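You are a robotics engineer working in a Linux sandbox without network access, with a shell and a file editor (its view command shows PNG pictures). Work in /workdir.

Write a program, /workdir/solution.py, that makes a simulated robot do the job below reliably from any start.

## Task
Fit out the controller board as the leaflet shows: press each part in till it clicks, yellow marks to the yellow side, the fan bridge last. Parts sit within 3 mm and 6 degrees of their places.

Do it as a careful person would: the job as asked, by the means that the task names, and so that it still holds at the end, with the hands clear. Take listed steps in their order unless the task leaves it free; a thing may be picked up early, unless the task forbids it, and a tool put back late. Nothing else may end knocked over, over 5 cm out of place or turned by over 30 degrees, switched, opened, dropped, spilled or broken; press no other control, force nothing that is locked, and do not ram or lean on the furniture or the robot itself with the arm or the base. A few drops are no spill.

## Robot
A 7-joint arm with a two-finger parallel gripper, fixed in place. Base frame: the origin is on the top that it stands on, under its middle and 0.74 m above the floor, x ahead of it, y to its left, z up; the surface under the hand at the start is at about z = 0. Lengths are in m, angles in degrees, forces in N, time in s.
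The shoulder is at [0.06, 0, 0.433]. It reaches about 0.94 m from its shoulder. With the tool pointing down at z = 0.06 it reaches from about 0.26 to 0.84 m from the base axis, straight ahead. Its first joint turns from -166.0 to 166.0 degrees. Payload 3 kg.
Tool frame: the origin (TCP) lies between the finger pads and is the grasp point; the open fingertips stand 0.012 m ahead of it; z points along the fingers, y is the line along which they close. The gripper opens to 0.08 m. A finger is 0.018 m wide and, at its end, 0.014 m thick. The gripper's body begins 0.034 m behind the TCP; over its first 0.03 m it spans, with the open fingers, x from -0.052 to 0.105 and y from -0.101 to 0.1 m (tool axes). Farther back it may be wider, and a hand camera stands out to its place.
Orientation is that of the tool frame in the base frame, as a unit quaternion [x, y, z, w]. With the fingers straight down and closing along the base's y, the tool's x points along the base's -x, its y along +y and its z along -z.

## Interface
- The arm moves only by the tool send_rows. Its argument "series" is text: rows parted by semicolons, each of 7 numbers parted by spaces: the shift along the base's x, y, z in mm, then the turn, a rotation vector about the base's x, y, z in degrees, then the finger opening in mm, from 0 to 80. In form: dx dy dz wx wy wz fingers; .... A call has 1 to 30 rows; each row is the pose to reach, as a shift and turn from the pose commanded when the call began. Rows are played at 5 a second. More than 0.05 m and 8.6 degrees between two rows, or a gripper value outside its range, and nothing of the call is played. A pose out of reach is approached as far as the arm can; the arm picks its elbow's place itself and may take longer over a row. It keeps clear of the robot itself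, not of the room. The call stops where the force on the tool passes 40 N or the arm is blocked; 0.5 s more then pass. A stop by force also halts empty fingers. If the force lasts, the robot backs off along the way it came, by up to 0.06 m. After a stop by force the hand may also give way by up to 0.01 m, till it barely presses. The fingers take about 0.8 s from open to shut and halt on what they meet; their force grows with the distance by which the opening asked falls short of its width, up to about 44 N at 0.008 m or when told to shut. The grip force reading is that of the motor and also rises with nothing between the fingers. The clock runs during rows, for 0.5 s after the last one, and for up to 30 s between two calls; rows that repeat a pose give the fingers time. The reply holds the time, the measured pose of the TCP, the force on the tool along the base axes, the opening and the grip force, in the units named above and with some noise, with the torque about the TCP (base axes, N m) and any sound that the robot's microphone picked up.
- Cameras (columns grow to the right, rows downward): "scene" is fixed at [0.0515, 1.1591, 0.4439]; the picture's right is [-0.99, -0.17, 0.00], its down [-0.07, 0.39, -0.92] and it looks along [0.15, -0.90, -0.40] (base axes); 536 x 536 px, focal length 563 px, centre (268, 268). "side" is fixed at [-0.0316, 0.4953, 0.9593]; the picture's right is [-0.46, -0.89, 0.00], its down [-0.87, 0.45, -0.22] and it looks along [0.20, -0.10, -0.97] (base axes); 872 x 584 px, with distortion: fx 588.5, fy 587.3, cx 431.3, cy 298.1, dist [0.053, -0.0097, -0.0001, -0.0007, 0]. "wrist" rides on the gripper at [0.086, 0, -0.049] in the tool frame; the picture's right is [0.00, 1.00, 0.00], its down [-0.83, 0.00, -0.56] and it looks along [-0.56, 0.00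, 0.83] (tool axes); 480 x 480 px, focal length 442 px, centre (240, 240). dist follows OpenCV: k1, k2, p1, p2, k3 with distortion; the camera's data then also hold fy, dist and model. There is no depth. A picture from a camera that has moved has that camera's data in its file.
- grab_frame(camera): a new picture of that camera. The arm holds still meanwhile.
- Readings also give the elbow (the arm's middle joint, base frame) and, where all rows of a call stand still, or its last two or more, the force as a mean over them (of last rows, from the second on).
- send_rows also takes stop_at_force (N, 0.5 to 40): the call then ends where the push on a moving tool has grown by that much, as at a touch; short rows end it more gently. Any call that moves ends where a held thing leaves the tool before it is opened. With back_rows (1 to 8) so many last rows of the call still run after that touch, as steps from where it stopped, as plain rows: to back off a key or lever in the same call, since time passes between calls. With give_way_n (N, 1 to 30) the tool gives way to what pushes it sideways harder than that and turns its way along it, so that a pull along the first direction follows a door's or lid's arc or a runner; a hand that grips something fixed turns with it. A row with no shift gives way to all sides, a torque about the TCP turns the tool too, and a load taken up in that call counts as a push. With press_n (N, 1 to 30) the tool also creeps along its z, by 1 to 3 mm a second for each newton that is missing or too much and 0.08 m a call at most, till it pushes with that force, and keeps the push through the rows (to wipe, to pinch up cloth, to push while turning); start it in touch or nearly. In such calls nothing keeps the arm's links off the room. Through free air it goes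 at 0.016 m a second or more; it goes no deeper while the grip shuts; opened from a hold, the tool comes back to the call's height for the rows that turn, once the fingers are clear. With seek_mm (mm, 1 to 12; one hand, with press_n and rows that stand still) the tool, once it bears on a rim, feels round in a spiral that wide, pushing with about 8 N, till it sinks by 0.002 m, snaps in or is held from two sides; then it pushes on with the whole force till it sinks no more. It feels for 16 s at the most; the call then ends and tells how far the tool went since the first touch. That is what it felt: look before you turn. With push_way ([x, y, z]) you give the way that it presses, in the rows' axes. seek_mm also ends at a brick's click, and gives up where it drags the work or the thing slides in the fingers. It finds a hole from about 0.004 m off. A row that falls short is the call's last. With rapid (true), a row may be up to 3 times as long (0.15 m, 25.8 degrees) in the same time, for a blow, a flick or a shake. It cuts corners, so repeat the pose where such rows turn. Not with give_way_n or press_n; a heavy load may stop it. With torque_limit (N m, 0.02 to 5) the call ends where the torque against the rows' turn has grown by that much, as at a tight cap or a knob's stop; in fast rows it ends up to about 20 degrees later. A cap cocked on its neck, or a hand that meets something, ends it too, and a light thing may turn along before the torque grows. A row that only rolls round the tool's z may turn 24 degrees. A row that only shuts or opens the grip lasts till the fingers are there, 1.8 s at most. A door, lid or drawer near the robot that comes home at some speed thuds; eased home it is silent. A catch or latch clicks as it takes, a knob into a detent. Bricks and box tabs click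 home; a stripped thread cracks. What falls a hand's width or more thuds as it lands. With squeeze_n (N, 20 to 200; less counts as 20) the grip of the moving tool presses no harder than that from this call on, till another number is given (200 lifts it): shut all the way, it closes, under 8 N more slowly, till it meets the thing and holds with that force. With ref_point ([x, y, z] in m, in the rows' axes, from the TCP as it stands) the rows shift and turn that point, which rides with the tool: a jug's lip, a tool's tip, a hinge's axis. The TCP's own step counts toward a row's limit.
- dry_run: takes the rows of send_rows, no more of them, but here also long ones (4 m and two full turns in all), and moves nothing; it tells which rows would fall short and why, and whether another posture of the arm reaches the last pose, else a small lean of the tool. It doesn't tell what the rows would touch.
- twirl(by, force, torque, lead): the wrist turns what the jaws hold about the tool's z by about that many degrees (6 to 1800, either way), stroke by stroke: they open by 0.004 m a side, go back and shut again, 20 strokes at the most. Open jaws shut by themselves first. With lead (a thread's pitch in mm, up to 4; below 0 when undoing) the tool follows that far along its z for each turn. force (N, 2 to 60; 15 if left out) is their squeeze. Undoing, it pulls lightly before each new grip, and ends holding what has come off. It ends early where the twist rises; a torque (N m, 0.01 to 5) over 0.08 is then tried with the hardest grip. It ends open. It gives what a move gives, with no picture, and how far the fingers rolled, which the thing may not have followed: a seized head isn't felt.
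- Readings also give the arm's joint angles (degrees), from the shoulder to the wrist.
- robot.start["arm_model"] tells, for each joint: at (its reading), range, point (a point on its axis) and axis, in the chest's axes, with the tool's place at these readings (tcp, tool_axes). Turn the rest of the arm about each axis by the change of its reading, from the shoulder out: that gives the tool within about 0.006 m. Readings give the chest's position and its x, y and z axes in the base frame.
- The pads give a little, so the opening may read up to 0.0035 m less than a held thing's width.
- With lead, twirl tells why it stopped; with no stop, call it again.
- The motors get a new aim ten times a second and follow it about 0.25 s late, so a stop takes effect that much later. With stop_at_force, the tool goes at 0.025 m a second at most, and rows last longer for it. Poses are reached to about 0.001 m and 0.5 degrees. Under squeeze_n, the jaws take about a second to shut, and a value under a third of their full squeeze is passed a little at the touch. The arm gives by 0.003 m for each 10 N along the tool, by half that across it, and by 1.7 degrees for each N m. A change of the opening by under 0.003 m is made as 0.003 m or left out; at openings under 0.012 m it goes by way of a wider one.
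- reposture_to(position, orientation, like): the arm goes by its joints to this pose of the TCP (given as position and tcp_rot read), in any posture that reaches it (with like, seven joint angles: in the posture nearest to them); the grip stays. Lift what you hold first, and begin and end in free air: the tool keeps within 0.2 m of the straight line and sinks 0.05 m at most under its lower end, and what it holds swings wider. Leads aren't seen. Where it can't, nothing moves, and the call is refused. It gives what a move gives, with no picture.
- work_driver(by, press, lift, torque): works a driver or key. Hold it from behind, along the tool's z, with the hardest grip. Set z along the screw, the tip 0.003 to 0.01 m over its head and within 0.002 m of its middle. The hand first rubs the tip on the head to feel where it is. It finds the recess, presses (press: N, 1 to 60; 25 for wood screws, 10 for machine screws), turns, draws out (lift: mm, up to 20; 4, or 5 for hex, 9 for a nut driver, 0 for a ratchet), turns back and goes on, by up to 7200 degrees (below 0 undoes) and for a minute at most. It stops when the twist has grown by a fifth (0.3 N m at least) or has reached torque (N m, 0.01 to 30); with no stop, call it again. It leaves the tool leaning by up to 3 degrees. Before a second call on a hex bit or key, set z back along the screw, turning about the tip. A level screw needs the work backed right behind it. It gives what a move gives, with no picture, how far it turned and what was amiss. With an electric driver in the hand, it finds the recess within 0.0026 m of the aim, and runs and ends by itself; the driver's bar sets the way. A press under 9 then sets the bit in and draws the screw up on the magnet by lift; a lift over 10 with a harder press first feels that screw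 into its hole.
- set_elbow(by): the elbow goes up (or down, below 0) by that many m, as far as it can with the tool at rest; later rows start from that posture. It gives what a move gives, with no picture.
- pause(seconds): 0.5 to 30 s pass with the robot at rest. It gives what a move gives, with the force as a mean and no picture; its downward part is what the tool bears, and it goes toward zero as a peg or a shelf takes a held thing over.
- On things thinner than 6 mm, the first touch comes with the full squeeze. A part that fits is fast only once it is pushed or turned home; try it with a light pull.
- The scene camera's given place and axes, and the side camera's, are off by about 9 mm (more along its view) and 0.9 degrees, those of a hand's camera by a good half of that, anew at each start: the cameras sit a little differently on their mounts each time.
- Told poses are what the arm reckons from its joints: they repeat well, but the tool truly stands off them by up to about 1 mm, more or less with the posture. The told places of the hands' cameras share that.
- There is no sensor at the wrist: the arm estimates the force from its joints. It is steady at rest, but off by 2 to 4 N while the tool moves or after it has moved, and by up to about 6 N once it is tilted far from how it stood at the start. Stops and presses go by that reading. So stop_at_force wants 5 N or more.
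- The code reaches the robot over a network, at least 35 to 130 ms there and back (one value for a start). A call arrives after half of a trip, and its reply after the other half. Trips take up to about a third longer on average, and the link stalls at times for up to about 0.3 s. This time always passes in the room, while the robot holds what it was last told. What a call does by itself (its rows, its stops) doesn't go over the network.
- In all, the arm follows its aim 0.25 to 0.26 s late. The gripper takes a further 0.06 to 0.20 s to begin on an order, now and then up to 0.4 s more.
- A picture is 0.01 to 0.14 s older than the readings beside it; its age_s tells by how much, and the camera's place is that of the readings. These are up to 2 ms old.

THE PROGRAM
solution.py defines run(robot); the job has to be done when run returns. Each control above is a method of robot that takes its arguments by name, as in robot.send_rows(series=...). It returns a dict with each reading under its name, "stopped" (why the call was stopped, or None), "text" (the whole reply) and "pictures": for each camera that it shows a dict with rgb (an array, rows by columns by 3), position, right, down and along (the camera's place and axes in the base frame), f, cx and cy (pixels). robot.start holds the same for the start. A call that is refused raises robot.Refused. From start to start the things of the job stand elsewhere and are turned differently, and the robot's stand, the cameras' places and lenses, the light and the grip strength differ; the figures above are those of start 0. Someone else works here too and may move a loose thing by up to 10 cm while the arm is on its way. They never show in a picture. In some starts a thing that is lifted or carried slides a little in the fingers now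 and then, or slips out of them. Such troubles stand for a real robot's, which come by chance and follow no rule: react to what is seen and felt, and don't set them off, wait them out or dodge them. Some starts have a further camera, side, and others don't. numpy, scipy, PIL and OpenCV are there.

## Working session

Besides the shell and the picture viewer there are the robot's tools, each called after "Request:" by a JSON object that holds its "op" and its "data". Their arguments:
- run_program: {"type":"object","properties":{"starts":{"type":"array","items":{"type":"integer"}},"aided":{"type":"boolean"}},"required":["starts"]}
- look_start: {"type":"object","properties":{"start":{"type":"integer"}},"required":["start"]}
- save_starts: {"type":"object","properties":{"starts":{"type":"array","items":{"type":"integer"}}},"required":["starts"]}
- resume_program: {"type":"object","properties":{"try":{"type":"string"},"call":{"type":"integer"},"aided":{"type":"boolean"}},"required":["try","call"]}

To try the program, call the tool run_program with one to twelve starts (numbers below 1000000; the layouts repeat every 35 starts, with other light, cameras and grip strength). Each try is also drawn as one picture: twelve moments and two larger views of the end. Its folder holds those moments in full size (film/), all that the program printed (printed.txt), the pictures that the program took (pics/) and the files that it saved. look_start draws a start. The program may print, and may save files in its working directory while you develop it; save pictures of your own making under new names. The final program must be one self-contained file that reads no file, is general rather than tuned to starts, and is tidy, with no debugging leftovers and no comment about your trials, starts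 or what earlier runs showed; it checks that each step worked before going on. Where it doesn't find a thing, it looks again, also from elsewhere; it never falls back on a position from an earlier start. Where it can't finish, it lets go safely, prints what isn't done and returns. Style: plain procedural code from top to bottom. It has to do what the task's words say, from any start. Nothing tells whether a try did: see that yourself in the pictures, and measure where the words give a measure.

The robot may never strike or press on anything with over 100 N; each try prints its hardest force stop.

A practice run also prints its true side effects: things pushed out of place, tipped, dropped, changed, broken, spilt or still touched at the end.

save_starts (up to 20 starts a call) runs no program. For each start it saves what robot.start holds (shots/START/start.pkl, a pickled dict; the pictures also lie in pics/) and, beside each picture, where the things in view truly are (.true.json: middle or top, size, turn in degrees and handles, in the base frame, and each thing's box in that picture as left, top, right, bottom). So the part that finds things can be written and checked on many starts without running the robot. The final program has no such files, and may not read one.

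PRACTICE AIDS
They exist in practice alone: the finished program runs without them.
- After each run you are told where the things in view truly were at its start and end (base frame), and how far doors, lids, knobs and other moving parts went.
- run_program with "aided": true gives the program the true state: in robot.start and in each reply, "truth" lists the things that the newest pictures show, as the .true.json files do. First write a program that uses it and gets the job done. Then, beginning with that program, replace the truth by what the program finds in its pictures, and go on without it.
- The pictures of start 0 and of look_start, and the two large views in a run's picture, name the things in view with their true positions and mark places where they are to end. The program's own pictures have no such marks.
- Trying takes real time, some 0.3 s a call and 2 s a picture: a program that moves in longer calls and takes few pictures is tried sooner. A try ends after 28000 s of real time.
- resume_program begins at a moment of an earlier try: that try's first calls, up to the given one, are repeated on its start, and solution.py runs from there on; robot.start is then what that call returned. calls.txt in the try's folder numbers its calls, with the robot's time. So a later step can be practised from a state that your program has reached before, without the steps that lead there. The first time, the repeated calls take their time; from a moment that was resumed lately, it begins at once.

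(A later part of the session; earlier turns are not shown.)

```bash
cd /workdir; cat dev/trace.py dev/lib.py dev/log.py dev/tiles.py dev/t6.py dev/t13.py dev/t10.py; ls runs shots | head -100
```

```text
LOG, TILES = open('log.txt', 'w'), []
def note(*items):
    print(*items, '[p%d t%d]' % (len(SHOTS) - 1, len(TILES)) if str(items[0]).startswith(('plan', '  seen', '  check', '  in hand', '!')) else '', file=LOG, flush=True)
TRACKED = [0, 0]
def trace_reply():
    r = world.reply; extra = [l for l in r['text'].split('\n') if l.startswith(('heard', 'the tool went')) or 'reach' in l or 'short' in l]
    if r['stopped'] or extra: note('   >', (r['stopped'] or '').split(';')[0][8:90], ' | '.join(extra)[:200], np.round(r['ft_force']))
def where(T):
    d = invert(world.board) @ T
    return '(%.1f %.1f %.1f) tilt %.0f' % (*d[:3, 3], tilt_of(d))
def describe(plan):
    B = invert(world.board); a, b = B @ plan.pick, B @ plan.place
    st = lambda T: (180 - tilt_of(T)) * np.sign(T[2, 0] + 1e-9)
    return '%s w%.0f o%.0f c%.1f pick %+.0f place %+.0f at %s' % (plan.purpose, plan.width, plan.opening, plan.cost, st(a), st(b), where(plan.goal))
def keep(views, part, tag):
    for p in views:
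        size = 200; c = apply(seen_from(p, part.pose), part.kind.middle); half = part.kind.radius * 1.25 * p.focal / max(c[2], 30); o = project(p, c) - half; sc = size / 2 / half
        im = (255 * (np.clip(p.image, 0, 255)[..., ::-1] / 255.) ** 0.7).astype(np.uint8)
        im = cv2.warpAffine(im, np.float32([[sc, 0, (0.5 - o[0]) * sc - 0.5], [0, sc, (0.5 - o[1]) * sc - 0.5]]), (size, size), flags=cv2.INTER_CUBIC)
        for q in visible_edges(part.kind.model, p, seen_from(p, part.pose))[1]:
            cv2.circle(im, tuple(np.round(((q - o + 0.5) * sc - 0.5) * 16).astype(int)), 6, (255, 0, 255), -1, cv2.LINE_AA, 4)
        s = '%d %s p%d' % (len(TILES), tag, len(SHOTS) - 1)
        cv2.putText(im, s, (2, 12), 0, 0.42, (0, 0, 0), 3); cv2.putText(im, s, (2, 12), 0, 0.42, (255, 255, 255), 1)
        cv2.imwrite('tile%03d.jpg' % len(TILES), im); TILES.append(tag)
def dump(pictures):
    import pickle
    pickle.dump(dict(error=world.camera_error, board=world.board, told=[p.told for p in pictures], white=world.white, leaflet=world.leaflet), open('scene.pkl', 'wb'))
_take, SHOTS = take_picture, []
def take_picture():
    import pickle, sys
    picture = _take()
    f = sys._getframe(1); loc = f.f_locals
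    st = {k: v for k, v in vars(world).items() if k not in ('robot', 'parts', 'held', 'reply')}
    st['reply'] = {k: v for k, v in world.reply.items() if k not in ('pictures', 'truth')}
    st['parts'] = [{**{k: v for k, v in vars(p).items() if k not in ('views', 'kind')}, 'kind': p.kind.name, 'held': p is world.held, 'this': p is loc.get('part')} for p in world.parts]
    st['caller'] = f.f_code.co_name; st['told'] = picture.told
    pickle.dump(st, open('state%03d.pkl' % len(SHOTS), 'wb')); SHOTS.append(0)
    return picture
_run = run
def run(robot):
    import time, traceback, pickle
    np.set_printoptions(precision=2, suppress=True, linewidth=200)
    try:
        _run(robot)
    except Exception:
        traceback.print_exc(file=LOG); print('CRASH', traceback.format_exc()[-300:])
    print('seated', sum(p.seated for p in world.parts), 'cpu %.0f' % time.process_time()); LOG.flush()
import glob,pickle,re,sys,time,os
for _f in sorted(glob.glob('/workdir/src/s*.py')): exec(compile(open(_f).read(),_f,'exec'))
from io_ import load,dataset
def note(*a): print(*a)
def keep(*a): pass
TRACKED=[0,0]
_rp=read_picture
def read_picture(shot,opening,position=None):
    axes=np.array([shot['right'],shot['down'],shot['along']]).T; keep_=world.reply
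    if position is None: position=(pose(axes,1000*np.array(shot['position']))@invert(CAMERA))[:3,3]/1000
    world.reply=dict(position=position,tcp_rot=[0,1,0,0],gripper_width=opening/1000); p=_rp(shot); world.reply=keep_; return p
def where(T): d=invert(world.board)@T; return '(%.1f %.1f %.1f) tilt %.0f'%(*d[:3,3],tilt_of(d))
import vis0
np.set_printoptions(precision=2,suppress=True,linewidth=200)
def truth(layout):
    blk=open('/workdir/all.txt').read().split('--- ')[1+layout%35].split('\n')[1:]; out=[]
    for l in blk:
        m=re.match(r'\s*(.*?) (\[.*?\]) (\[.*?\]) (\S+) (\S+) (\[.*?\])',l)
        if m: out.append(Record(name=m[1],p=1000*np.array(eval(m[2])),yaw=float(m[4]),tilt=float(m[5]),kind=([k for k in KINDS if all(w in m[1] for w in k.split())]+[None])[0]))
    return out
def setup(n):
    connect(Record(start=pickle.load(open(f'/workdir/shots/{n%35}/start.pkl','rb'))))
def survey_set(run):
    n=int(run.split('start')[1]); setup(n); s=pickle.load(open(f'/workdir/runs/{run}/scene.pkl','rb'))
    world.camera_error,world.board=s['error'],s['board']; P=[read_picture(v,80) for v in load(run)]
    world.furniture=[board_solids()]
    return [p for p in P if any(abs(p.told-t)[:3,:3].max()<0.003 and abs(p.told-t).max()<7 for t in s['told'])],truth(n),P
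def bgr(p,g=0.7): return (255*(np.clip(p.image,0,255)[...,::-1]/255.)**g).astype(np.uint8).copy()
def draw(im,p,model,T,col=(255,0,255),sc=1,o=(0,0)):
    for q in visible_edges(model,p,seen_from(p,T))[1]: cv2.circle(im,tuple(np.round(((q-o+0.5)*sc-0.5)*16).astype(int)),10,col,-1,cv2.LINE_AA,4)
def crop(p,model,T,mm=24,size=200,pt=None,edges=True):
    c=apply(seen_from(p,T),(model.low.min(0)+model.high.max(0))/2 if pt is None else pt); half=mm*p.focal/max(c[2],30); o=project(p,c)-half; sc=size/2/half
    im=cv2.warpAffine(bgr(p),np.float32([[sc,0,(0.5-o[0])*sc-0.5],[0,sc,(0.5-o[1])*sc-0.5]]),(size,size),flags=cv2.INTER_CUBIC)
    if edges: draw(im,p,model,T,sc=sc,o=o)
    return im
def text(im,s,y=12): cv2.putText(im,s,(2,y),0,0.42,(0,0,0),3); cv2.putText(im,s,(2,y),0,0.42,(255,255,255),1); return im
R14=sorted(os.path.basename(f) for f in glob.glob('/workdir/runs/014_*'))
def kinds():
    import hashlib,inspect
    s=open('/workdir/src/s7_search.py').read(); key=hashlib.md5((open('/workdir/src/s2_models.py').read()+s[:s.index('def skins_seen')]).encode()).hexdigest()[:8]; f=f'/tmp/kinds_{key}.pkl'
    if not os.path.exists(f): prepare_kinds(); pickle.dump(KINDS,open(f,'wb'))
    KINDS.update(pickle.load(open(f,'rb')))
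def kind_of(name): return KINDS[[k for k in KINDS if all(w in name for w in k.split())][0]]

def restore(run,i):
    """State at picture i of a run; gives (picture, the part in question)."""
    import json
    setup(int(run.split('start')[1])); st=pickle.load(open(f'/workdir/runs/{run}/state{i:03d}.pkl','rb'))
    parts=st.pop('parts'); vars(world).update(st); world.parts=[Record(**{**p,'kind':KINDS[p['kind']]}) for p in parts]
    world.held=([p for p in world.parts if p.held]+[None])[0]
    return picture_of(run,i),([p for p in world.parts if p.this]+[world.held])[0]
def picture_of(run,i):
    import json
    st=pickle.load(open(f'/workdir/runs/{run}/state{i:03d}.pkl','rb'))
    f=sorted(glob.glob(f'/workdir/runs/{run}/pics/*_wrist.png'),key=lambda f:int(os.path.basename(f).split('_')[0]))[1+i]
    d=json.load(open(f[:-4]+'.json')); d['rgb']=cv2.imread(f)[...,::-1].copy()
    assert length(1000*np.array(d['position'])-st['told'][:3,3])<7
    return read_picture(d,1000*st['reply']['gripper_width'],st['reply']['position'] if int(run[:3])>23 else None)
def sheet(ims,c=7):
    ims=list(ims); c=min(c,len(ims)); ims+=[ims[0]*0]*(-len(ims)%c)
    cv2.imwrite('/workdir/pics/a.png',np.vstack([np.hstack(ims[i:i+c]) for i in range(0,len(ims),c)]))
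import sys,re
L=open(f'/workdir/runs/{sys.argv[1]}/log.txt').read().split('\n'); out=[]; pr=[]
a,b=(int(sys.argv[2]),int(sys.argv[3])) if len(sys.argv)>3 else (0,9999)
for l in L:
    if l.startswith('    press'):
        m=re.findall(r'-?\d+\.?\d*',l); pr.append('%s:%s'%(m[2],m[5].rstrip('.'))+('*' if 'snap' in l else '')); last=m; continue
    if pr: out.append('    press '+' '.join(pr)+' xy %s %s F %s %s'%(last[0],last[1],last[3],last[4])); pr=[]
    if l.startswith('  File') or l.startswith('    ~') or l.startswith('    ^'): continue
    out.append(re.sub(r'\s+',' ',l.replace('[ ','[')).strip() if not l.startswith('plan') else l)
print('\n'.join(out[a:b]))
import sys,glob,cv2,numpy as np
run,a,b=sys.argv[1],int(sys.argv[2]),int(sys.argv[3]); tag=sys.argv[4:]
ims=[cv2.imread(f) for f in sorted(glob.glob(f'/workdir/runs/{run}/tile*.jpg'))[a:b]]; c=min(7,len(ims)); ims+=[ims[0]*0]*(-len(ims)%c)
cv2.imwrite('/workdir/pics/a.png',np.vstack([np.hstack(ims[i:i+c]) for i in range(0,len(ims),c)]))
from lib import *
kinds(); ims=[]
for r in (sys.argv[1:] or R14):
    P,T,A=survey_set(r); learn_white(P); t=time.time()
    foot=find_leaflet(P); L=[x for x in T if x.name=='leaflet']
    msg='none' if foot is None else str((invert(world.board)@foot)[:2,3].round())
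    if L and foot is not None: msg+=' err %s %.0f'%(apply(invert(foot),L[0].p)[:2].round()-[0,96],(turn_vector(foot)[2]-L[0].yaw+180)%360-180)
    world.leaflet=foot if foot is not None else world.board@shift(y=200)
    parts=identify(P,[s[0] for s in STEPS],[],on_table)
    print(r,msg,'cloth',len(cloth_solids(P)[0]),len(parts),'%.0fs'%(time.time()-t)); line=''
    for part in parts:
        c=[x for x in T if x.kind==part.kind.name]
        x=min(c,key=lambda x:length(x.p-middle_of(part))) if c else None
        tilt=np.degrees(np.arccos(part.pose[2,2]))
        line+=' %s %d'%(part.kind.name[:1]+part.kind.name.split()[-1][:2],part.merit)+(' e%.0f/%.0f;'%(length(x.p-middle_of(part)),tilt-x.tilt) if x else '?;')
        ims.append(text(crop(part.views[0],part.kind.model,part.pose,mm=part.kind.radius*1.2,size=100,edges=part.kind.radius>50),part.kind.name))
    print(line); ims+=[ims[0]*0]*(-len(ims)%14)
vis0.sheet(ims,14,'a.png')
from lib import *
kinds()
run,i,name=sys.argv[1],int(sys.argv[2]),sys.argv[3]; restore(run,i); world.held=None
print('leaflet',(invert(world.board)@world.leaflet)[:2,3],turn_vector(invert(world.board)@world.leaflet), 'cloth',len(world.furniture[2][0]))
for p in world.parts: print(p.kind.name,where(p.pose),p.sure,round(p.merit),end='; ')
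print()
for part in world.parts:
    if part.kind.name==name and not part.seated:
        t=time.time(); G=picks(part); print(where(part.pose),'x axis',(invert(world.board)@part.pose)[:3,0],[(g.width,g.opening,len(g.poses),round(g.cost.min(),1)) for g in G],'%.1f'%(time.time()-t))
        seat=[s[1:] for s in STEPS if s[0]==name][0]
        for purpose, places, place_cost, turns in goals(part, seat, False):
            F=[pl for g in G for pl in pairings(part,g,purpose,places,place_cost,turns,obstacles(part))]
            print('  ',purpose,(place_cost<np.inf).sum(),len(F))
        pl=next(plans(part,G,seat),None); print('  ->',pl and (pl.purpose,pl.cost))
from lib import *
kinds(); ims=[]
for run,i in [('020_start2',15),('020_start2',16),('020_start2',17),('020_start0',17)]:
    p,part=restore(run,i); import lib
    globals()['take_picture']=lambda:p; lib.take_picture=lambda:p
    look_in_hand(); goal=world.board@shift(-60 if 'start2' in run else 60,32,34.6); g=board_near(p,goal)
    print((invert(g@goal)@part.pose)[:3,3], turn_vector(invert(g@goal)@part.pose))
    sc=3; o=np.array([160,250])
    im=cv2.warpAffine(bgr(p,0.5),np.float32([[sc,0,(0.5-o[0])*sc-0.5],[0,sc,(0.5-o[1])*sc-0.5]]),(480,600),flags=cv2.INTER_CUBIC)
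    im2=im.copy(); draw(im2,among(p,[]),part.kind.model,part.pose,sc=sc,o=o); draw(im2,among(p,world.parts,slice(0)),BOARD,g@world.board,col=(0,255,255),sc=sc,o=o)
    ims.append(np.vstack([im,im2]))
sheet(ims,4)
runs:
003_start3
004_start0
005_start0
006_start0
007_start2
008_start0
008_start29
008_start3
008_start7
009_start0
009_start29
009_start3
010_start0
010_start29
010_start3
011_start2
012_start0
013_start0
014_start13
014_start21
014_start25
014_start26
014_start27
014_start30
014_start32
014_start4
015_start0
016_start0
016_start2
017_start0
017_start2
018_start0
018_start2
019_start0
020_start0
020_start2
021_start2
022_start0
023_start0

shots:
0
1
10
11
12
13
14
15
16
17
18
19
2
20
21
22
23
24
25
26
27
28
29
3
30
31
32
33
34
4
5
6
7
8
9
```

View /workdir/start0/pics/000_side.png

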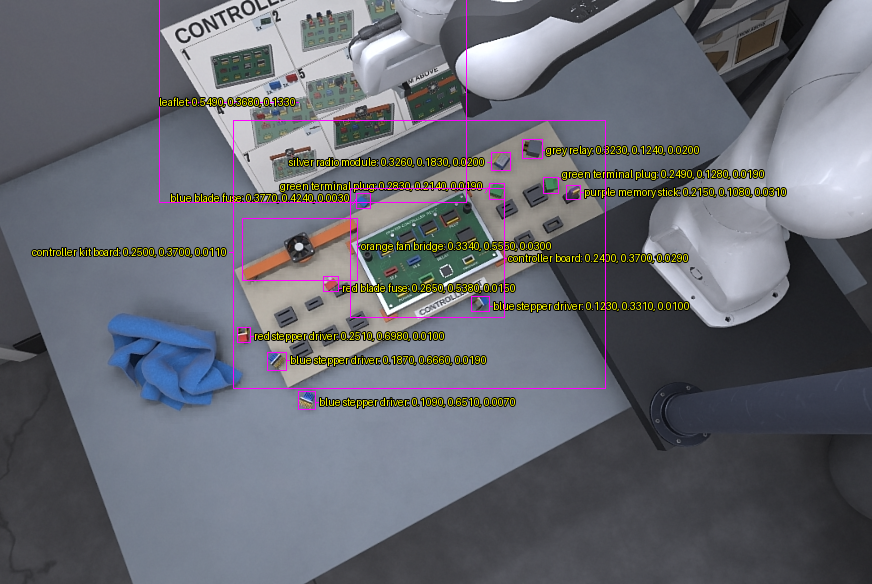

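```bash
cd /workdir; python dev/log.py 020_start2 | cut -c1-220 | head -120; ls runs/020_start2 | head -20; cat runs/022_start0/printed.txt | head -40; cat runs/023_start0/printed.txt | head -40
```

```text
rough fan bridge (-182.7 94.4 18.9) tilt 1 3001
rough plug (261.4 80.2 17.2) tilt 76 487
rough red fuse (-66.0 142.4 1.2) tilt 60 296
rough blue fuse (-202.1 44.5 13.7) tilt 92 294
rough red driver (-305.7 97.0 12.0) tilt 85 291
rough plug (315.3 60.3 8.7) tilt 83 275
rough blue driver (-222.8 -86.6 22.9) tilt 79 198
rough blue driver (54.5 -99.2 21.3) tilt 100 172
rough memory stick (257.7 -27.0 20.5) tilt 11 135
rough plug (-67.0 -45.6 27.2) tilt 164 17
rough red fuse (62.5 40.4 25.1) tilt 56 15
rough radio (195.3 46.5 19.5) tilt 7 410
rough relay (-505.3 -99.0 15.3) tilt 46 166
rough red driver (-154.8 -108.4 16.2) tilt 151 101
rough radio (59.1 29.8 21.9) tilt 171 22
rough radio (51.3 -9.2 23.1) tilt 175 21
rough radio (82.2 -38.5 22.5) tilt 174 18
rough radio (-39.8 -7.5 23.2) tilt 177 15
seen blue driver (-226.4 -88.4 19.3) tilt 99 merit [283. 256. 160. 183.] [0.26 0.14 0.19 0.23] [p11 t0]
plan blue driver stand w14 o24 c14.0 pick -28 place +61 at (-222.0 -87.2 19.4) tilt 14 t=60 [p11 t2]
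check (-226.4 -87.7 21.0) tilt 103 moved [0.8 0. 0. ] 5.0 q 0.24 m 145 [223] [p12 t2]
lower 5.0 z 26.30 [1. -1. 5.] False
grip 13.2 of 14.0 room 1.0 off [-1.2 -0.2 -1.8]
in hand [-0.3 -0.4 -0.1] [-0. -0.8 -0.1] q 0.23 0.26 m 136 [p13 t3]
lower 6.0 z 41.20 [-1. -2. 1.] True
plan blue driver seat w11 o21 c4.4 pick +0 place +0 at (-60.0 32.0 34.6) tilt 0 t=91 [p13 t4]
check (-222.2 -91.2 18.3) tilt 0 moved [-3.5 0.2 -0. ] 0.0 q 0.26 m 308 [329] [p14 t4]
lower 2.0 z 37.10 [0. 0. -0.] False
grip 10.8 of 10.6 room 12.3 off [0.1 -0.6 0.7]
in hand [-0.1 -0.1 -0.1] [0.1 -0.2 0. ] q 0.15 0.11 m 107 [p15 t5]
board [-0. 0.2 0.2] [0.1 -0. -0. ] q 0.31
above [-0. -0.2 7.5] 6.0
    press -1.1:1 -1.1:5 -1.2:10 -1.2:14 -1.2:19 -1.5:24 -1.5:28 -2.:32 xy 0.4 1.3 F -2. -8.
pressed to 5.9 False width 10.8
in hand [0.2 0. -0.1] [-0.1 -0.1 0. ] q 0.15 0.10 m 100 [p16 t7]
board [-0.2 0.1 0. ] [0.2 -0. -0. ] q 0.30
above [0. -0.4 7.1] 6.0
    press -1.2:2 -1.3:9 -1.3:13 -1.3:18 -1.3:21 -1.3:27 -1.4:30 -1.7:34 xy 0.7 1.6 F -4. -10.
pressed to 5.5 False width 10.8
in hand [-0.3 -0.4 -0.4] [0.2 -0.2 -0.1] q 0.15 0.11 m 96 [p17 t9]
board [-0.6 0.2 0. ] [0.2 0. 0. ] q 0.30
above [-0.4 0.7 7.8] 6.0
    press -1.7:2 -2.4:3 -3.1:7 -4.3:10 -4.7:14 -5.2:16 -8.1:16* xy 1.5 0.6 F 4. -4.
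pressed to -0.3 True width 10.8
seen blue driver (53.7 -100.1 17.2) tilt 102 merit [137. 129. 97. 34.] [0.22 0.17 0.17 0.2 ] [p19 t11]
plan blue driver lay w20 o30 c10.8 pick -9 place -1 at (-198.0 -81.1 20.7) tilt 103 t=156 [p19 t13]
check (56.8 -98.9 17.2) tilt 102 moved [1.1 -3.1 0. ] 11.0 q 0.21 m 182 [255] [p20 t13]
plan blue driver lay w20 o25 c14.1 pick -9 place -1 at (-186.0 -81.1 20.7) tilt 103 t=165 [p20 t14]
check (57.1 -98.6 17.2) tilt 102 moved [0.3 -0.3 0. ] 0.0 q 0.26 m 200 [274] [p21 t14]
lower 4.7 z 22.40 [1. 1. 1.] False
grip 20.0 of 20.2 room 0.7 off [-0.3 0.1 -2.4]
in hand [-4.9 -0. -3. ] [-0.2 -11.8 0.3] q 0.09 0.14 m 164 [p22 t15]
lower 6.0 z 25.00 [1. 1. 2.] True
plan blue driver stand w14 o24 c15.5 pick +58 place -38 at (-281.7 34.5 18.8) tilt 7 t=196 [p22 t16]
check (-184.4 -76.0 20.9) tilt 103 moved [4.8 -2.1 -0. ] 6.0 q 0.01 m -305 [] [p23 t16]
seen blue driver (-183.4 -105.8 16.0) tilt 178 merit [105. 76. -8.] [0.23 0.16 0.2 ] [p25 t17]
seen relay (-173.5 -108.3 11.9) tilt 94 merit [33. 20. 21. 24.] [0.09 0.05 0.09 0.09] [p25 t19]
plan blue driver lay w15 o25 c21.5 pick +39 place -36 at (-246.0 -81.2 22.9) tilt 105 t=210 [p25 t21]
check (-183.9 -105.5 16.2) tilt 180 moved [0.1 0.4 0. ] 0.0 q 0.30 m 153 [] [p26 t21]
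lower 2.0 z 26.90 [2. 1. 0.] False
grip 14.0 of 15.2 room 12.3 off [0.2 0.4 -0.3]
in hand [0.4 0.6 0.6] [-0. 0.9 -0. ] q 0.25 0.12 m -34 [p27 t22]
lower 6.0 z 32.00 [2. 2. 1.] True
plan blue driver stand w11 o21 c13.7 pick -36 place +62 at (-210.0 -86.6 19.1) tilt 7 t=241 [p27 t23]
check (-247.2 -78.0 23.3) tilt 105 moved [2.6 0.3 0. ] 6.0 q 0.19 m 220 [236] [p28 t23]
lower 5.0 z 26.20 [0. -1. 3.] False
grip 10.8 of 10.6 room 1.0 off [-0.3 0.6 -1.6]
in hand [0.3 -0. -0.1] [0.2 0.4 -0.1] q 0.40 0.22 m 197 [p29 t24]
lower 6.0 z 36.30 [-0. -2. 1.] False
plan blue driver seat w14 o24 c4.0 pick +0 place +0 at (-20.0 32.0 34.6) tilt 0 t=276 [p29 t25]
check (-210.8 -91.8 18.3) tilt 0 moved [-4.9 0.8 0. ] 1.0 q 0.27 m 275 [285] [p30 t25]
lower 2.0 z 36.90 [1. 1. 1.] False
grip 13.2 of 14.0 room 12.3 off [-0.7 0.7 0.5]
in hand [0.5 0.4 0.2] [0.3 1.5 -0.1] q 0.25 0.26 m 166 [p31 t26]
board [-1.3 0.4 0.2] [0.2 0.2 0.1] q 0.24
above [-0.2 0. 7.4] 6.0
    press -1.3:1 -2.6:4 -3.3:8 -3.3:11 -3.4:16 -3.5:21 -4.:26 -4.5:30 -9.1:24* xy 0.9 0.5 F -0. -6.
pressed to -1.6 True width 13.2
seen red driver (-306.4 98.2 7.1) tilt 95 merit [219. 217. 154. 118.] [0.22 0.16 0.19 0.21] [p33 t28]
seen red fuse (-66.7 143.4 1.7) tilt 92 merit [342. 344. 341.] [0.37 0.37 0.37] [p35 t30]
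seen blue fuse (-202.8 44.7 14.6) tilt 90 merit [304. 289. 166. 294.] [0.33 0.33 0.13 0.33] [p37 t32]
plan blue fuse lay w19 o29 c10.6 pick -0 place +0 at (-198.0 -82.9 14.5) tilt 90 t=341 [p37 t34]
check (-202.7 44.4 14.8) tilt 90 moved [-0.3 -0. -0. ] 1.0 q 0.27 m 275 [304] [p38 t34]
lower 2.0 z 26.60 [2. 1. 2.] False
grip 17.6 of 19.0 room 2.0 off [-0.3 0.8 0.5]
in hand [0.2 0.2 0.1] [-0.1 -0. -0.1] q 0.21 0.21 m 215 [p39 t35]
lower 6.0 z 25.80 [2. 1. 1.] True
plan blue fuse seat w19 o29 c22.6 pick -36 place +54 at (-28.0 -8.0 34.6) tilt 0 t=367 [p39 t36]
check (-197.3 -85.5 14.8) tilt 90 moved [-2.2 -0.6 -0. ] 1.0 q 0.28 m 156 [178] [p40 t36]
lower 4.5 z 26.50 [1. -1. 3.] False
grip 17.6 of 19.0 room 0.5 off [0.3 0.1 -0.9]
in hand [-0.2 0. -0.2] [0. 0.5 -0. ] q 0.10 0.09 m 4 [p41 t37]
board [-0.8 0.6 -0.1] [0.1 0.1 0.1] q 0.36
above [-0.6 -0.6 9.8] 6.6
    press -0.3:22 -1.2:23 -2.7:26 -3.7:28 -7.7:24 -8.:28 -9.7:28 -11.4:29 -13.2:31 -14.5:33 xy -1.1 0.6 F -6. -6.
pressed to -4.6 False width 17.6
in hand [3. -0.1 -2.2] [0. 0.6 -0. ] q 0.24 0.35 m 48 [p42 t39]
board [-0.6 0.4 0.3] [0.2 0.1 0.1] q 0.36
above [0.1 -0.2 8.1] 6.6
    press -2.1:0 -3.3:0 -5.8:0 -8.1:0 -9.4:1 -9.7:6 -9.8:12 -9.9:18 -10.:24 -10.:30 -10.:36 xy -1.4 0.7 F -4. -8.
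pressed to -1.6 False width 17.6
in hand [0.1 -0. 0.1] [-0. -0.5 0. ] q 0.31 0.27 m 23 [p43 t41]
board [-0.7 0.6 0. ] [0.1 0.1 0.1] q 0.35
above [-0.4 1.1 8. ] 6.6
    press -1.6:0 -3.:0 -5.3:1 -7.4:2 -8.1:5 -9.3:7 -9.4:13 -9.4:19 -9.4:26 -9.4:32 xy -2.6 -0.1 F -6. -7.
pressed to -0.8 False width 17.6
in hand [-0.1 -0. -0.1] [0. 0.2 -0. ] q 0.33 0.21 m 32 [p44 t43]
board [-0.8 0.7 -0.2] [0.2 0.1 0.1] q 0.36
above [0.3 -0.7 8.1] 6.6
    press -1.9:1 -3.4:1 -5.7:1 -8.2:1 -9.2:3 -9.3:11 -9.3:17 -9.3:24 -9.4:30 -9.4:36 xy -0.8 0.8 F -2. -10.
pressed to -1.2 False width 17.6
Traceback (most recent call last):
_run(robot)
if not fit(name, seat):
~~~^^^^^^^^^^^^
carry_out(plan, seat)
raise RuntimeError('stuck') #D
RuntimeError: stuck

calls.txt
film
film.png
log.txt
pics
printed.txt
scene.pkl
solution.py
state000.pkl
state001.pkl
state002.pkl
state003.pkl
state004.pkl
state005.pkl
state006.pkl
state007.pkl
state008.pkl
state009.pkl
state010.pkl
state011.pkl
186.1 [245.9 440.8  56. ] [ 0.4 -2.2 -0.9] [0.51 0.26 0.02] 0.0179 None 
194.3 [248.7 440.2  47.8] [ 0.9 -3.4 -0.4] [ 0.59  0.23 -0.01] 0.0179 stopped in row 10: it sank and bears again, or is held from two sides; the commanded pose is now the measured one 
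['mean force: [0.9, -3.87, 11.49]', 'the tool went since the first touch: [0.0031, -0.0009, -0.0056]']
195.5 [248.7 440.2  47.7] [ 1.5 -2.7 -1.5] [ 0.6   0.26 -0.02] 0.028 None 
196.4 [248.6 439.6  67.2] [ 2.4 -1.1 -3.1] [ 0.39  0.46 -0.06] 0.028 None 
196.5 [248.4 439.9  67.3] [ 2.4 -0.9 -3.1] [ 0.38  0.47 -0.05] 0.028 None 
198.3 [232.5 440.3  90.1] [ 0.8 -4.1 -1.2] [0.55 0.17 0.1 ] 0.0 None 
199.4 [232.  440.1  67. ] [ 0.7 -3.  -1.4] [0.47 0.18 0.09] 0.0 None 
200.2 [232.1 440.   67.2] [ 0.6 -3.1 -1.3] [0.47 0.2  0.09] 0.0 None 
201.2 [232.1 439.6  64.6] [ 0.9 -2.5 -1.2] [0.47 0.31 0.19] 0.0 None 
202.2 [232.  439.9  63.7] [ 1.2 -2.4  1.8] [0.39 0.29 0.28] 0.0 None 
203.1 [232.2 440.2  63.6] [ 0.6 -4.   6.7] [0.35 0.26 0.27] 0.0 None 
204.1 [232.4 440.3  63.6] [ 0.4 -4.9  9.9] [0.31 0.27 0.27] 0.0 None 
205.0 [232.5 440.6  63.1] [ 0.5 -6.2 14.7] [0.24 0.26 0.24] 0.0 None 
205.9 [232.3 440.2  59.7] [ 0.5 -5.5 11.3] [0.13 0.33 0.23] 0.0 None SNAP
206.9 [232.1 439.6  74.8] [ 1.5 -2.1 -1.3] [0.45 0.4  0.15] 0.0 None 
```

```bash
cd /workdir; for r in 019_start0 021_start2 022_start0 023_start0; do echo == $r; tail -32 runs/$r/solution.py | cut -c1-200; cat runs/$r/printed.txt | cut -c1-260 | head -30; done; cat dev/t14.py dev/t15.py
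```

```text
== 019_start0
import numpy as np
def run(robot):
    def show(r): print(np.round(np.array(r['position'])*1000,2), np.round(r['ft_force'],1), np.round(r['torque'],2), r['gripper_width'], r['stopped'], 'SNAP' if 'snap' in r['text'] else '')
    show(robot.start)
    for i in range(16):
        r=robot.send_rows(series='0 0 -0.7 0 0 0 0;0 0 -1.4 0 0 0 0'); show(r)
        if r['ft_force'][2]>30 or 'snap' in r['text']: break
    print(r['text'])
    robot.grab_frame(camera='wrist')
[272.8 430.   59.7] [ 1.4 -3.1 -0.9] [0.41 0.26 0.1 ] 0.0106 None 
[272.9 430.2  58.8] [ 1.7 -2.8  0.2] [0.37 0.25 0.15] 0.0106 None 
[272.8 430.6  57.8] [ 1.6 -3.   1.9] [0.35 0.33 0.12] 0.0106 None 
[272.8 430.7  57.4] [ 1.3 -3.2  3.2] [0.3  0.28 0.14] 0.0106 None 
[272.9 430.3  57.3] [ 0.5 -1.8  5.6] [0.33 0.34 0.16] 0.0106 None 
[272.9 430.4  57. ] [ 0.  -3.   8.9] [0.31 0.36 0.18] 0.0106 None 
[273.  430.3  57. ] [-0.9 -4.7 14. ] [0.28 0.36 0.17] 0.0106 None 
[273.  430.3  56.9] [-1.4 -5.8 16.9] [0.3  0.37 0.16] 0.0106 None 
[273.  430.3  56.9] [-1.9 -6.9 19.6] [0.29 0.38 0.16] 0.0106 None 
[272.9 430.3  51.8] [-1.8 -1.7 14.8] [-0.02  0.31  0.14] 0.0106 None SNAP
time_s: 120.3
position: [0.2729, 0.4303, 0.0518]
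tcp_rot: [-0.706, 0.708, 0.004, 0.001]
ft_force: [-1.8, -1.7, 14.8]
torque: [-0.02, 0.31, 0.14]
gripper_width: 0.0106
grip_force: 44.2
joint angles: [50.3, 39.4, 7.9, 132.8, -30.0, 9.2, -3.8]
elbow: [0.22, 0.2098, 0.6249]
joints allow a turn about the tool's z of: [190.0, -230.0]
chest position: [0.0001, -0.0001, 0.4329]
chest axes: [[1.0, 0.0, 0.0001], [0.0, 1.0, 0.0002], [-0.0001, -0.0002, 1.0]]
heard: snap
== 021_start2
import numpy as np
def run(robot):
    def show(r): print(r['time_s'],np.round(np.array(r['position'])*1000,2), np.round(r['ft_force'],1), np.round(r['torque'],2), r['gripper_width'], r['stopped'], 'SNAP' if 'snap' in r['text'] else ''
    show(robot.start)
    r=robot.grab_frame(camera='wrist'); print(r.keys(), r['text'])
    r=robot.send_rows(series=';'.join(['0 0 0 0 0 0 0']*10),press_n=28,seek_mm=4,push_way=[0,0,-1]); show(r); print(r['text'])
    r=robot.pause(seconds=1); show(r)
    robot.grab_frame(camera='wrist')
115.6 [270.3 529.6  61.3] [1.6 1.6 0. ] [0.04 0.16 0.01] 0.0108 None 
dict_keys(['stopped', 'text', 'taken', 'truth', 'pictures']) taken
122.2 [273.  529.3  53.4] [0.7 2.3 3.3] [ 0.02  0.09 -0.01] 0.0108 stopped in row 10: it sank and bears again, or is held from two sides; the commanded pose is now the measured one SNAP
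time_s: 122.2
position: [0.273, 0.5293, 0.0534]
tcp_rot: [0.708, -0.706, 0.004, 0.006]
ft_force: [0.7, 2.3, 3.3]
mean force: [-0.09, 0.05, 10.94]
torque: [0.02, 0.09, -0.01]
gripper_width: 0.0108
grip_force: 36.9
joint angles: [85.2, 46.9, -14.4, 114.6, 28.1, 22.7, -41.2]
elbow: [0.104, 0.283, 0.5911]
joints allow a turn about the tool's z of: [180.0, -220.0]
the tool went since the first touch: [0.0026, -0.0006, -0.0065]
chest position: [-0.0001, 0.0001, 0.433]
chest axes: [[1.0, 0.0, 0.0], [0.0, 1.0, 0.0], [0.0, 0.0, 1.0]]
heard: snap
stopped in row 10: it sank and bears again, or is held from two sides; the commanded pose is now the measured one
123.7 [273.  529.3  53.4] [0.6 2.  4.1] [-0.03  0.07 -0.02] 0.0108 None 
== 022_start0
import numpy as np
def run(robot):
    def show(r): print(r['time_s'],np.round(np.array(r['position'])*1000,2), np.round(r['ft_force'],1), np.round(r['torque'],2), r['gripper_width'], r['stopped'], 'SNAP' if 'snap' in r['text'] else ''
    show(robot.start)
    r=robot.send_rows(series=';'.join(['0 0 0 0 0 0 0']*10),press_n=28,seek_mm=2.5,push_way=[0,0,-1]); show(r); print([l for l in r['text'].split('\n') if 'went' in l or 'mean' in l])
    robot.grab_frame(camera='wrist')
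    r=robot.send_rows(series='0 0 0 0 0 0 28;0 0 0 0 0 0 28'); show(r)
    r=robot.send_rows(series='0 0 10 0 0 0 28;0 0 20 0 0 0 28'); show(r)
    robot.grab_frame(camera='wrist')
186.1 [245.9 440.8  56. ] [ 0.4 -2.2 -0.9] [0.51 0.26 0.02] 0.0179 None 
194.3 [248.7 440.2  47.8] [ 0.9 -3.4 -0.4] [ 0.59  0.23 -0.01] 0.0179 stopped in row 10: it sank and bears again, or is held from two sides; the commanded pose is now the measured one 
['mean force: [0.9, -3.87, 11.49]', 'the tool went since the first touch: [0.0031, -0.0009, -0.0056]']
195.5 [248.7 440.2  47.7] [ 1.5 -2.7 -1.5] [ 0.6   0.26 -0.02] 0.028 None 
196.4 [248.6 439.6  67.2] [ 2.4 -1.1 -3.1] [ 0.39  0.46 -0.06] 0.028 None 
== 023_start0
import numpy as np
from scipy.spatial.transform import Rotation as R
def run(robot):
    def show(r): print(r['time_s'],np.round(np.array(r['position'])*1000,2), np.round(r['ft_force'],1), np.round(r['torque'],2), r['gripper_width'], r['stopped'], 'SNAP' if 'snap' in r['text'] else ''
    r=robot.start; show(r)
    def go(p,g,n=6):
        nonlocal r
        d=np.array(p)-1000*np.array(r['position']); Rn=R.from_quat(r['tcp_rot']); z=Rn.apply([0,0,1]); w=np.cross(z,[0,0,-1]); w=w/max(np.linalg.norm(w),1e-9)*np.degrees(np.arccos(-z[2]))
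        r=robot.send_rows(series=';'.join(' '.join('%.3f'%v for v in np.r_[d*(i+1)/n,w*(i+1)/n,g]) for i in range(n))); show(r)
    go([232,440,90],0); go([232,440,67],0,3); go([232,440,67],0,1)
    robot.grab_frame(camera='wrist')
    for i in range(14):
        r=robot.send_rows(series='0 0 -1 0 0 0 0;0 0 -2 0 0 0 0'); show(r)
        if r['ft_force'][2]>30 or 'snap' in r['text']: break
    r=robot.send_rows(series='0 0 10 0 0 0 0;0 0 20 0 0 0 0'); show(r)
    robot.grab_frame(camera='wrist')
196.5 [248.4 439.9  67.3] [ 2.4 -0.9 -3.1] [ 0.38  0.47 -0.05] 0.028 None 
198.3 [232.5 440.3  90.1] [ 0.8 -4.1 -1.2] [0.55 0.17 0.1 ] 0.0 None 
199.4 [232.  440.1  67. ] [ 0.7 -3.  -1.4] [0.47 0.18 0.09] 0.0 None 
200.2 [232.1 440.   67.2] [ 0.6 -3.1 -1.3] [0.47 0.2  0.09] 0.0 None 
201.2 [232.1 439.6  64.6] [ 0.9 -2.5 -1.2] [0.47 0.31 0.19] 0.0 None 
202.2 [232.  439.9  63.7] [ 1.2 -2.4  1.8] [0.39 0.29 0.28] 0.0 None 
203.1 [232.2 440.2  63.6] [ 0.6 -4.   6.7] [0.35 0.26 0.27] 0.0 None 
204.1 [232.4 440.3  63.6] [ 0.4 -4.9  9.9] [0.31 0.27 0.27] 0.0 None 
205.0 [232.5 440.6  63.1] [ 0.5 -6.2 14.7] [0.24 0.26 0.24] 0.0 None 
205.9 [232.3 440.2  59.7] [ 0.5 -5.5 11.3] [0.13 0.33 0.23] 0.0 None SNAP
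206.9 [232.1 439.6  74.8] [ 1.5 -2.1 -1.3] [0.45 0.4  0.15] 0.0 None 
from lib import *
kinds(); ims=[]
for r,pts in [('020_start0',[(325,-107,10),(481,75,12),(204,-107,11),(241,88,18)]),('020_start2',[(155,5,33),(-505,-99,15)])]:
    P,T,A=survey_set(r); learn_white(P)
    for pt in pts:
        V=showing(P,apply(world.board,pt),6)[:2]; print(pt,len(V))
        for p in (V*2)[:2]:
            ims.append(crop(p,BOARD,world.board,mm=45,size=200,pt=np.array(pt,float),edges=False))
            E=evidence_of(p); q=Record(**vars(p)); q.image=np.dstack([E[COLOUR_NAMES.index('slate')]*2.+100,E[EDGE]*2.+100,E[COLOUR_NAMES.index('gold')]*2.+100]).astype(np.float32)
            ims.append(crop(q,BOARD,world.board,mm=45,size=200,pt=np.array(pt,float),edges=False))
sheet(ims,8)
from lib import *
import collections
C=collections.Counter()
for n in range(35):
    T=truth(n); K=[t for t in T if 'kit board' in t.name]; B=[t for t in T if t.name=='controller board']
    if not B: print(n,'no board'); continue
    Bd=pose(turn([0,0,B[0].yaw]),B[0].p*[1,1,0]); line=''
    for t in T:
        if t.kind:
            p=apply(invert(Bd),t.p); inh=[h for h in HOLDERS if length(p[:2]-h[1:])<4 and t.tilt<10]
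            if inh: C[t.kind]+=1; line+=' '+t.kind
            if p[1]>120 or abs(p[0])>300 or p[1]<-100: C['off '+t.kind]+=1
            if abs(p[0])<110 and abs(p[1])<72: line+=' ON CONTROLLER:'+t.kind
    print(n,len([t for t in T if t.kind]),line,end=' |')
print(C)
```

```bash
cd /workdir; python dev/log.py 020_start0 | cut -c1-200 | head -100; tail -5 runs/020_start0/calls.txt | cut -c1-200; head -40 all.txt
```

```text
rough fan bridge (-184.1 93.9 22.2) tilt 2 2999
rough plug (245.9 8.0 18.2) tilt 75 465
rough plug (158.9 45.0 18.7) tilt 97 456
rough red fuse (-168.3 28.3 16.8) tilt 91 312
rough red driver (-326.7 16.4 9.7) tilt 105 291
rough blue driver (34.6 -117.8 10.5) tilt 98 260
rough blue fuse (-51.5 137.9 0.8) tilt 63 259
rough blue driver (-284.3 -134.0 9.7) tilt 107 243
rough blue driver (-294.4 -56.3 20.1) tilt 98 207
rough memory stick (264.5 -26.7 20.8) tilt 8 128
rough plug (-68.0 -45.3 27.1) tilt 163 13
rough relay (241.1 88.2 18.6) tilt 93 637
rough radio (186.8 86.9 17.1) tilt 12 437
rough relay (325.9 -107.3 10.3) tilt 34 396
rough relay (481.0 75.7 12.5) tilt 30 226
rough relay (204.2 -106.8 11.2) tilt 50 200
rough radio (-40.0 -9.5 23.8) tilt 176 11
seen blue driver (34.7 -118.0 11.4) tilt 106 merit [56. 39. 12. 54.] [0.27 0.3 0.12 0.26] [p11 t0]
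seen relay (43.6 -109.0 21.6) tilt 174 merit [-20. -11. -31. -44.] [0.04 0.04 0.14 0.04] [p11 t2]
seen red driver (-326.3 16.3 10.9) tilt 105 merit [265. 167. 154. 149.] [0.29 0.23 0.15 0.25] [p13 t4]
plan red driver stand w11 o21 c18.9 pick -27 place +64 at (-282.3 -87.2 20.0) tilt 14 t=63 [p13 t6]
check (-326.2 16.3 11.1) tilt 105 moved [0. -0.1 -0. ] 0.0 q 0.28 m 270 [280] [p14 t6]
lower 2.0 z 18.60 [0. -2. -1.] False
grip 10.6 of 10.6 room 2.9 off [0. -0.1 0.9]
in hand [-0.2 -0. -0.4] [0.2 1.2 -0.1] q 0.39 0.48 m 216 [p15 t7]
lower 6.0 z 38.90 [-0. 1. 1.] True
plan red driver seat w11 o21 c4.4 pick +0 place +0 at (60.0 32.0 34.6) tilt 0 t=95 [p15 t8]
check (-283.0 -88.7 18.3) tilt 0 moved [-2.1 0.7 -0. ] 3.0 q 0.31 m 287 [326] [p16 t8]
lower 2.0 z 36.20 [0. -2. -0.] False
grip 10.6 of 10.6 room 12.3 off [0.3 0.1 -0.2]
in hand [0.6 0.2 0.1] [-0.1 -0.3 -0. ] q 0.25 0.14 m 151 [p17 t9]
board [0.1 -0.3 0.2] [0. 0.1 0. ] q 0.35
above [-0.3 -0.1 7.2] 6.0
    press -1.2:3 -2.2:4 -2.6:11 -3.8:11 -4.7:17 -7.4:13* xy 0.1 0. F 1. -1.
pressed to -0.2 True width 10.6
seen red fuse (-168.1 28.2 13.7) tilt 92 merit [301. 310. 233. 312.] [0.42 0.42 0.27 0.42] [p19 t11]
plan red fuse lay w19 o29 c9.9 pick +0 place +0 at (-162.0 -83.0 14.5) tilt 90 t=137 [p19 t13]
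check (-167.8 27.4 14.7) tilt 90 moved [-0.9 -0.3 -0. ] 1.0 q 0.30 m 281 [298] [p20 t13]
lower 2.0 z 25.70 [0. -0. 0.] False
grip 17.6 of 19.0 room 2.0 off [-0.1 -0.3 -0.3]
in hand [-0.7 -0.3 -0.8] [0.1 -1.2 0. ] q 0.30 0.33 m 195 [p21 t14]
lower 6.0 z 24.70 [0. -3. 1.] True
plan red fuse seat w19 o29 c17.0 pick +57 place -33 at (-70.0 -8.0 34.6) tilt 0 t=159 [p21 t15]
check (-162.1 -82.3 14.8) tilt 90 moved [0.5 -0.8 0. ] 0.0 q 0.43 m 324 [351] [p22 t15]
lower 5.0 z 25.80 [1. -1. -2.] True
grip 17.9 of 19.0 room 1.0 off [-0.2 -0.4 -1. ]
in hand [0.1 0.6 -0.2] [-0.1 1.4 -0.2] q 0.35 0.29 m 266 [p23 t16]
board [-0. 0.1 -0. ] [0. 0.1 -0.1] q 0.40
above [-0.7 0.3 8.3] 6.6
    press -1.6:1 -2.6:3 -2.7:9 -2.8:15 -4.1:16 -5.2:17 -6.1:18 -7.2:22 -9.5:21 -10.:27 -9.9:34 xy 8.2 -0.1 F 7. -10.
pressed to -0.1 False width 17.9
in hand [-0.6 0.2 -0.6] [0. -2.9 -0.1] q 0.22 0.19 m 253 [p24 t18]
board [-0.2 -0.4 -0.1] [0. -0. -0.1] q 0.41
above [0.2 0.5 7.9] 6.6
    press -2.1:-3 -3.6:-2 -6.:-1 -7.4:-1 -10.:0 -10.3:6 -10.4:12 -10.6:17 -11.9:17 -12.6:18 -12.7:25 xy 2.3 0.9 F 2. -6.
pressed to -5.9 False width 17.9
in hand [0.6 -0.5 0.6] [0.2 2.8 0. ] q 0.17 0.16 m 126 [p25 t20]
board [-0.5 -0.4 0.1] [0. 0. -0.] q 0.39
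above [-0.5 1.5 8.7] 6.6
    press -2.6:-3 -4.9:-1 -6.4:-2 -8.7:-1 -10.6:-2 -13.:-2 -14.2:-1 xy 0.2 -0.4 F 2. -2.
pressed to -5.5 False width 17.9
in hand [-4.6 0. -4.8] [0.1 15.6 -0.1] q 0.15 0.23 m 96 [p26 t22]
board [-0.5 -0.4 -0.2] [0. 0. -0.] q 0.39
above [-1.1 -0.3 10.7] 6.6
    press -1.:22 -1.5:27 -2.6:30 xy -1. 0.1 F -7. -6.
pressed to 7.4 False width 17.9
Traceback (most recent call last):
_run(robot)
if not fit(name, seat):
~~~^^^^^^^^^^^^
carry_out(plan, seat)
raise RuntimeError('stuck') #D
RuntimeError: stuck

161 228.5 s send_rows
162 229.4 s send_rows
163 230.4 s send_rows
164 231.5 s send_rows
165 232.4 s send_rows
--- 0 15
   blue stepper driver [0.187, 0.666, 0.019] [0.02, 0.015, 0.022] 113.0 103 [0.009, 0.029] 
   blue stepper driver [0.123, 0.331, 0.01] [0.02, 0.015, 0.022] -85.0 105 [-0.003, 0.022] 
   blue stepper driver [0.109, 0.651, 0.007] [0.02, 0.015, 0.022] 40.0 103 [-0.003, 0.017] 
   red stepper driver [0.251, 0.698, 0.01] [0.02, 0.015, 0.022] 162.0 105 [-0.003, 0.022] 
   red blade fuse [0.265, 0.538, 0.015] [0.019, 0.005, 0.02] -80.0 90 [0.012, 0.017] 
   blue blade fuse [0.377, 0.424, 0.003] [0.019, 0.005, 0.02] -156.0 90 [0.0, 0.005] 
   grey relay [0.323, 0.124, 0.02] [0.023, 0.016, 0.029] -41.0 90 [0.012, 0.028] 
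   silver radio module [0.326, 0.183, 0.02] [0.025, 0.022, 0.016] 118.0 0 [0.012, 0.028] 
   green terminal plug [0.283, 0.214, 0.019] [0.021, 0.013, 0.021] -137.0 90 [0.012, 0.025] 
   green terminal plug [0.249, 0.128, 0.019] [0.021, 0.013, 0.021] 162.0 90 [0.012, 0.025] 
   purple memory stick [0.215, 0.108, 0.031] [0.017, 0.008, 0.036] -90.0 0 [0.014, 0.049] 
   orange fan bridge [0.334, 0.555, 0.03] [0.198, 0.046, 0.032] -90.0 0 [0.014, 0.046] 
   leaflet [0.549, 0.368, 0.133] [0.42, 0.193, 0.265] -90.0 0 [0.0, 0.265] 
   controller board [0.24, 0.37, 0.029] [0.216, 0.14, 0.034] -90.0 0 [0.012, 0.046] 
   controller kit board [0.25, 0.37, 0.011] [0.6, 0.22, 0.022] -90.0 0 [0.0, 0.022] 
--- 1 14
   blue stepper driver [0.603, 0.523, 0.019] [0.02, 0.015, 0.022] 56.0 103 [0.009, 0.029] 
   blue stepper driver [0.568, 0.422, 0.019] [0.02, 0.015, 0.022] 168.0 102 [0.01, 0.029] 
   blue stepper driver [0.384, 0.323, 0.019] [0.02, 0.015, 0.022] 28.0 103 [0.009, 0.029] 
   red stepper driver [0.42, 0.361, 0.019] [0.02, 0.015, 0.022] -63.0 103 [0.009, 0.029] 
   red blade fuse [0.735, 0.326, 0.003] [0.019, 0.005, 0.02] -114.0 90 [0.0, 0.005] 
   blue blade fuse [0.597, 0.198, 0.003] [0.019, 0.005, 0.02] -63.0 90 [0.0, 0.005] 
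   grey relay [0.408, 0.065, 0.02] [0.023, 0.016, 0.029] 12.0 90 [0.012, 0.028] 
   silver radio module [0.375, 0.107, 0.02] [0.025, 0.022, 0.016] -109.0 0 [0.012, 0.028] 
   green terminal plug [0.337, 0.077, 0.019] [0.021, 0.013, 0.021] 177.0 90 [0.012, 0.025] 
   green terminal plug [0.284, 0.042, 0.019] [0.021, 0.013, 0.021] -3.0 90 [0.012, 0.025] 
   purple memory stick [0.264, 0.101, 0.031] [0.017, 0.008, 0.036] -135.0 0 [0.014, 0.049] 
   orange fan bridge [0.664, 0.333, 0.03] [0.198, 0.046, 0.032] -135.0 0 [0.014, 0.046] 
   controller board [0.467, 0.269, 0.029] [0.216, 0.14, 0.034] -135.0 0 [0.012, 0.046] 
   controller kit board [0.474, 0.262, 0.011] [0.6, 0.22, 0.022] -135.0 0 [0.0, 0.022] 
--- 2 15
   blue stepper driver [0.13, 0.626, 0.011] [0.02, 0.015, 0.022] 140.0 180 [0.0, 0.022] 
   blue stepper driver [0.142, 0.419, 0.019] [0.02, 0.015, 0.022] 153.0 103 [0.009, 0.029] 
   blue stepper driver [0.147, 0.694, 0.019] [0.02, 0.015, 0.022] -62.0 103 [0.009, 0.029] 
   red stepper driver [0.337, 0.781, 0.008] [0.02, 0.015, 0.022] -175.0 92 [0.0, 0.016] 
   red blade fuse [0.381, 0.534, 0.003] [0.019, 0.005, 0.02] -51.0 90 [0.0, 0.005] 
   blue blade fuse [0.286, 0.67, 0.015] [0.019, 0.005, 0.02] 25.0 90 [0.012, 0.017] 
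   grey relay [0.245, 0.315, 0.03] [0.023, 0.016, 0.029] -90.0 0 [0.015, 0.044] 
   silver radio module [0.287, 0.274, 0.02] [0.025, 0.022, 0.016] 107.0 0 [0.012, 0.028] 
```

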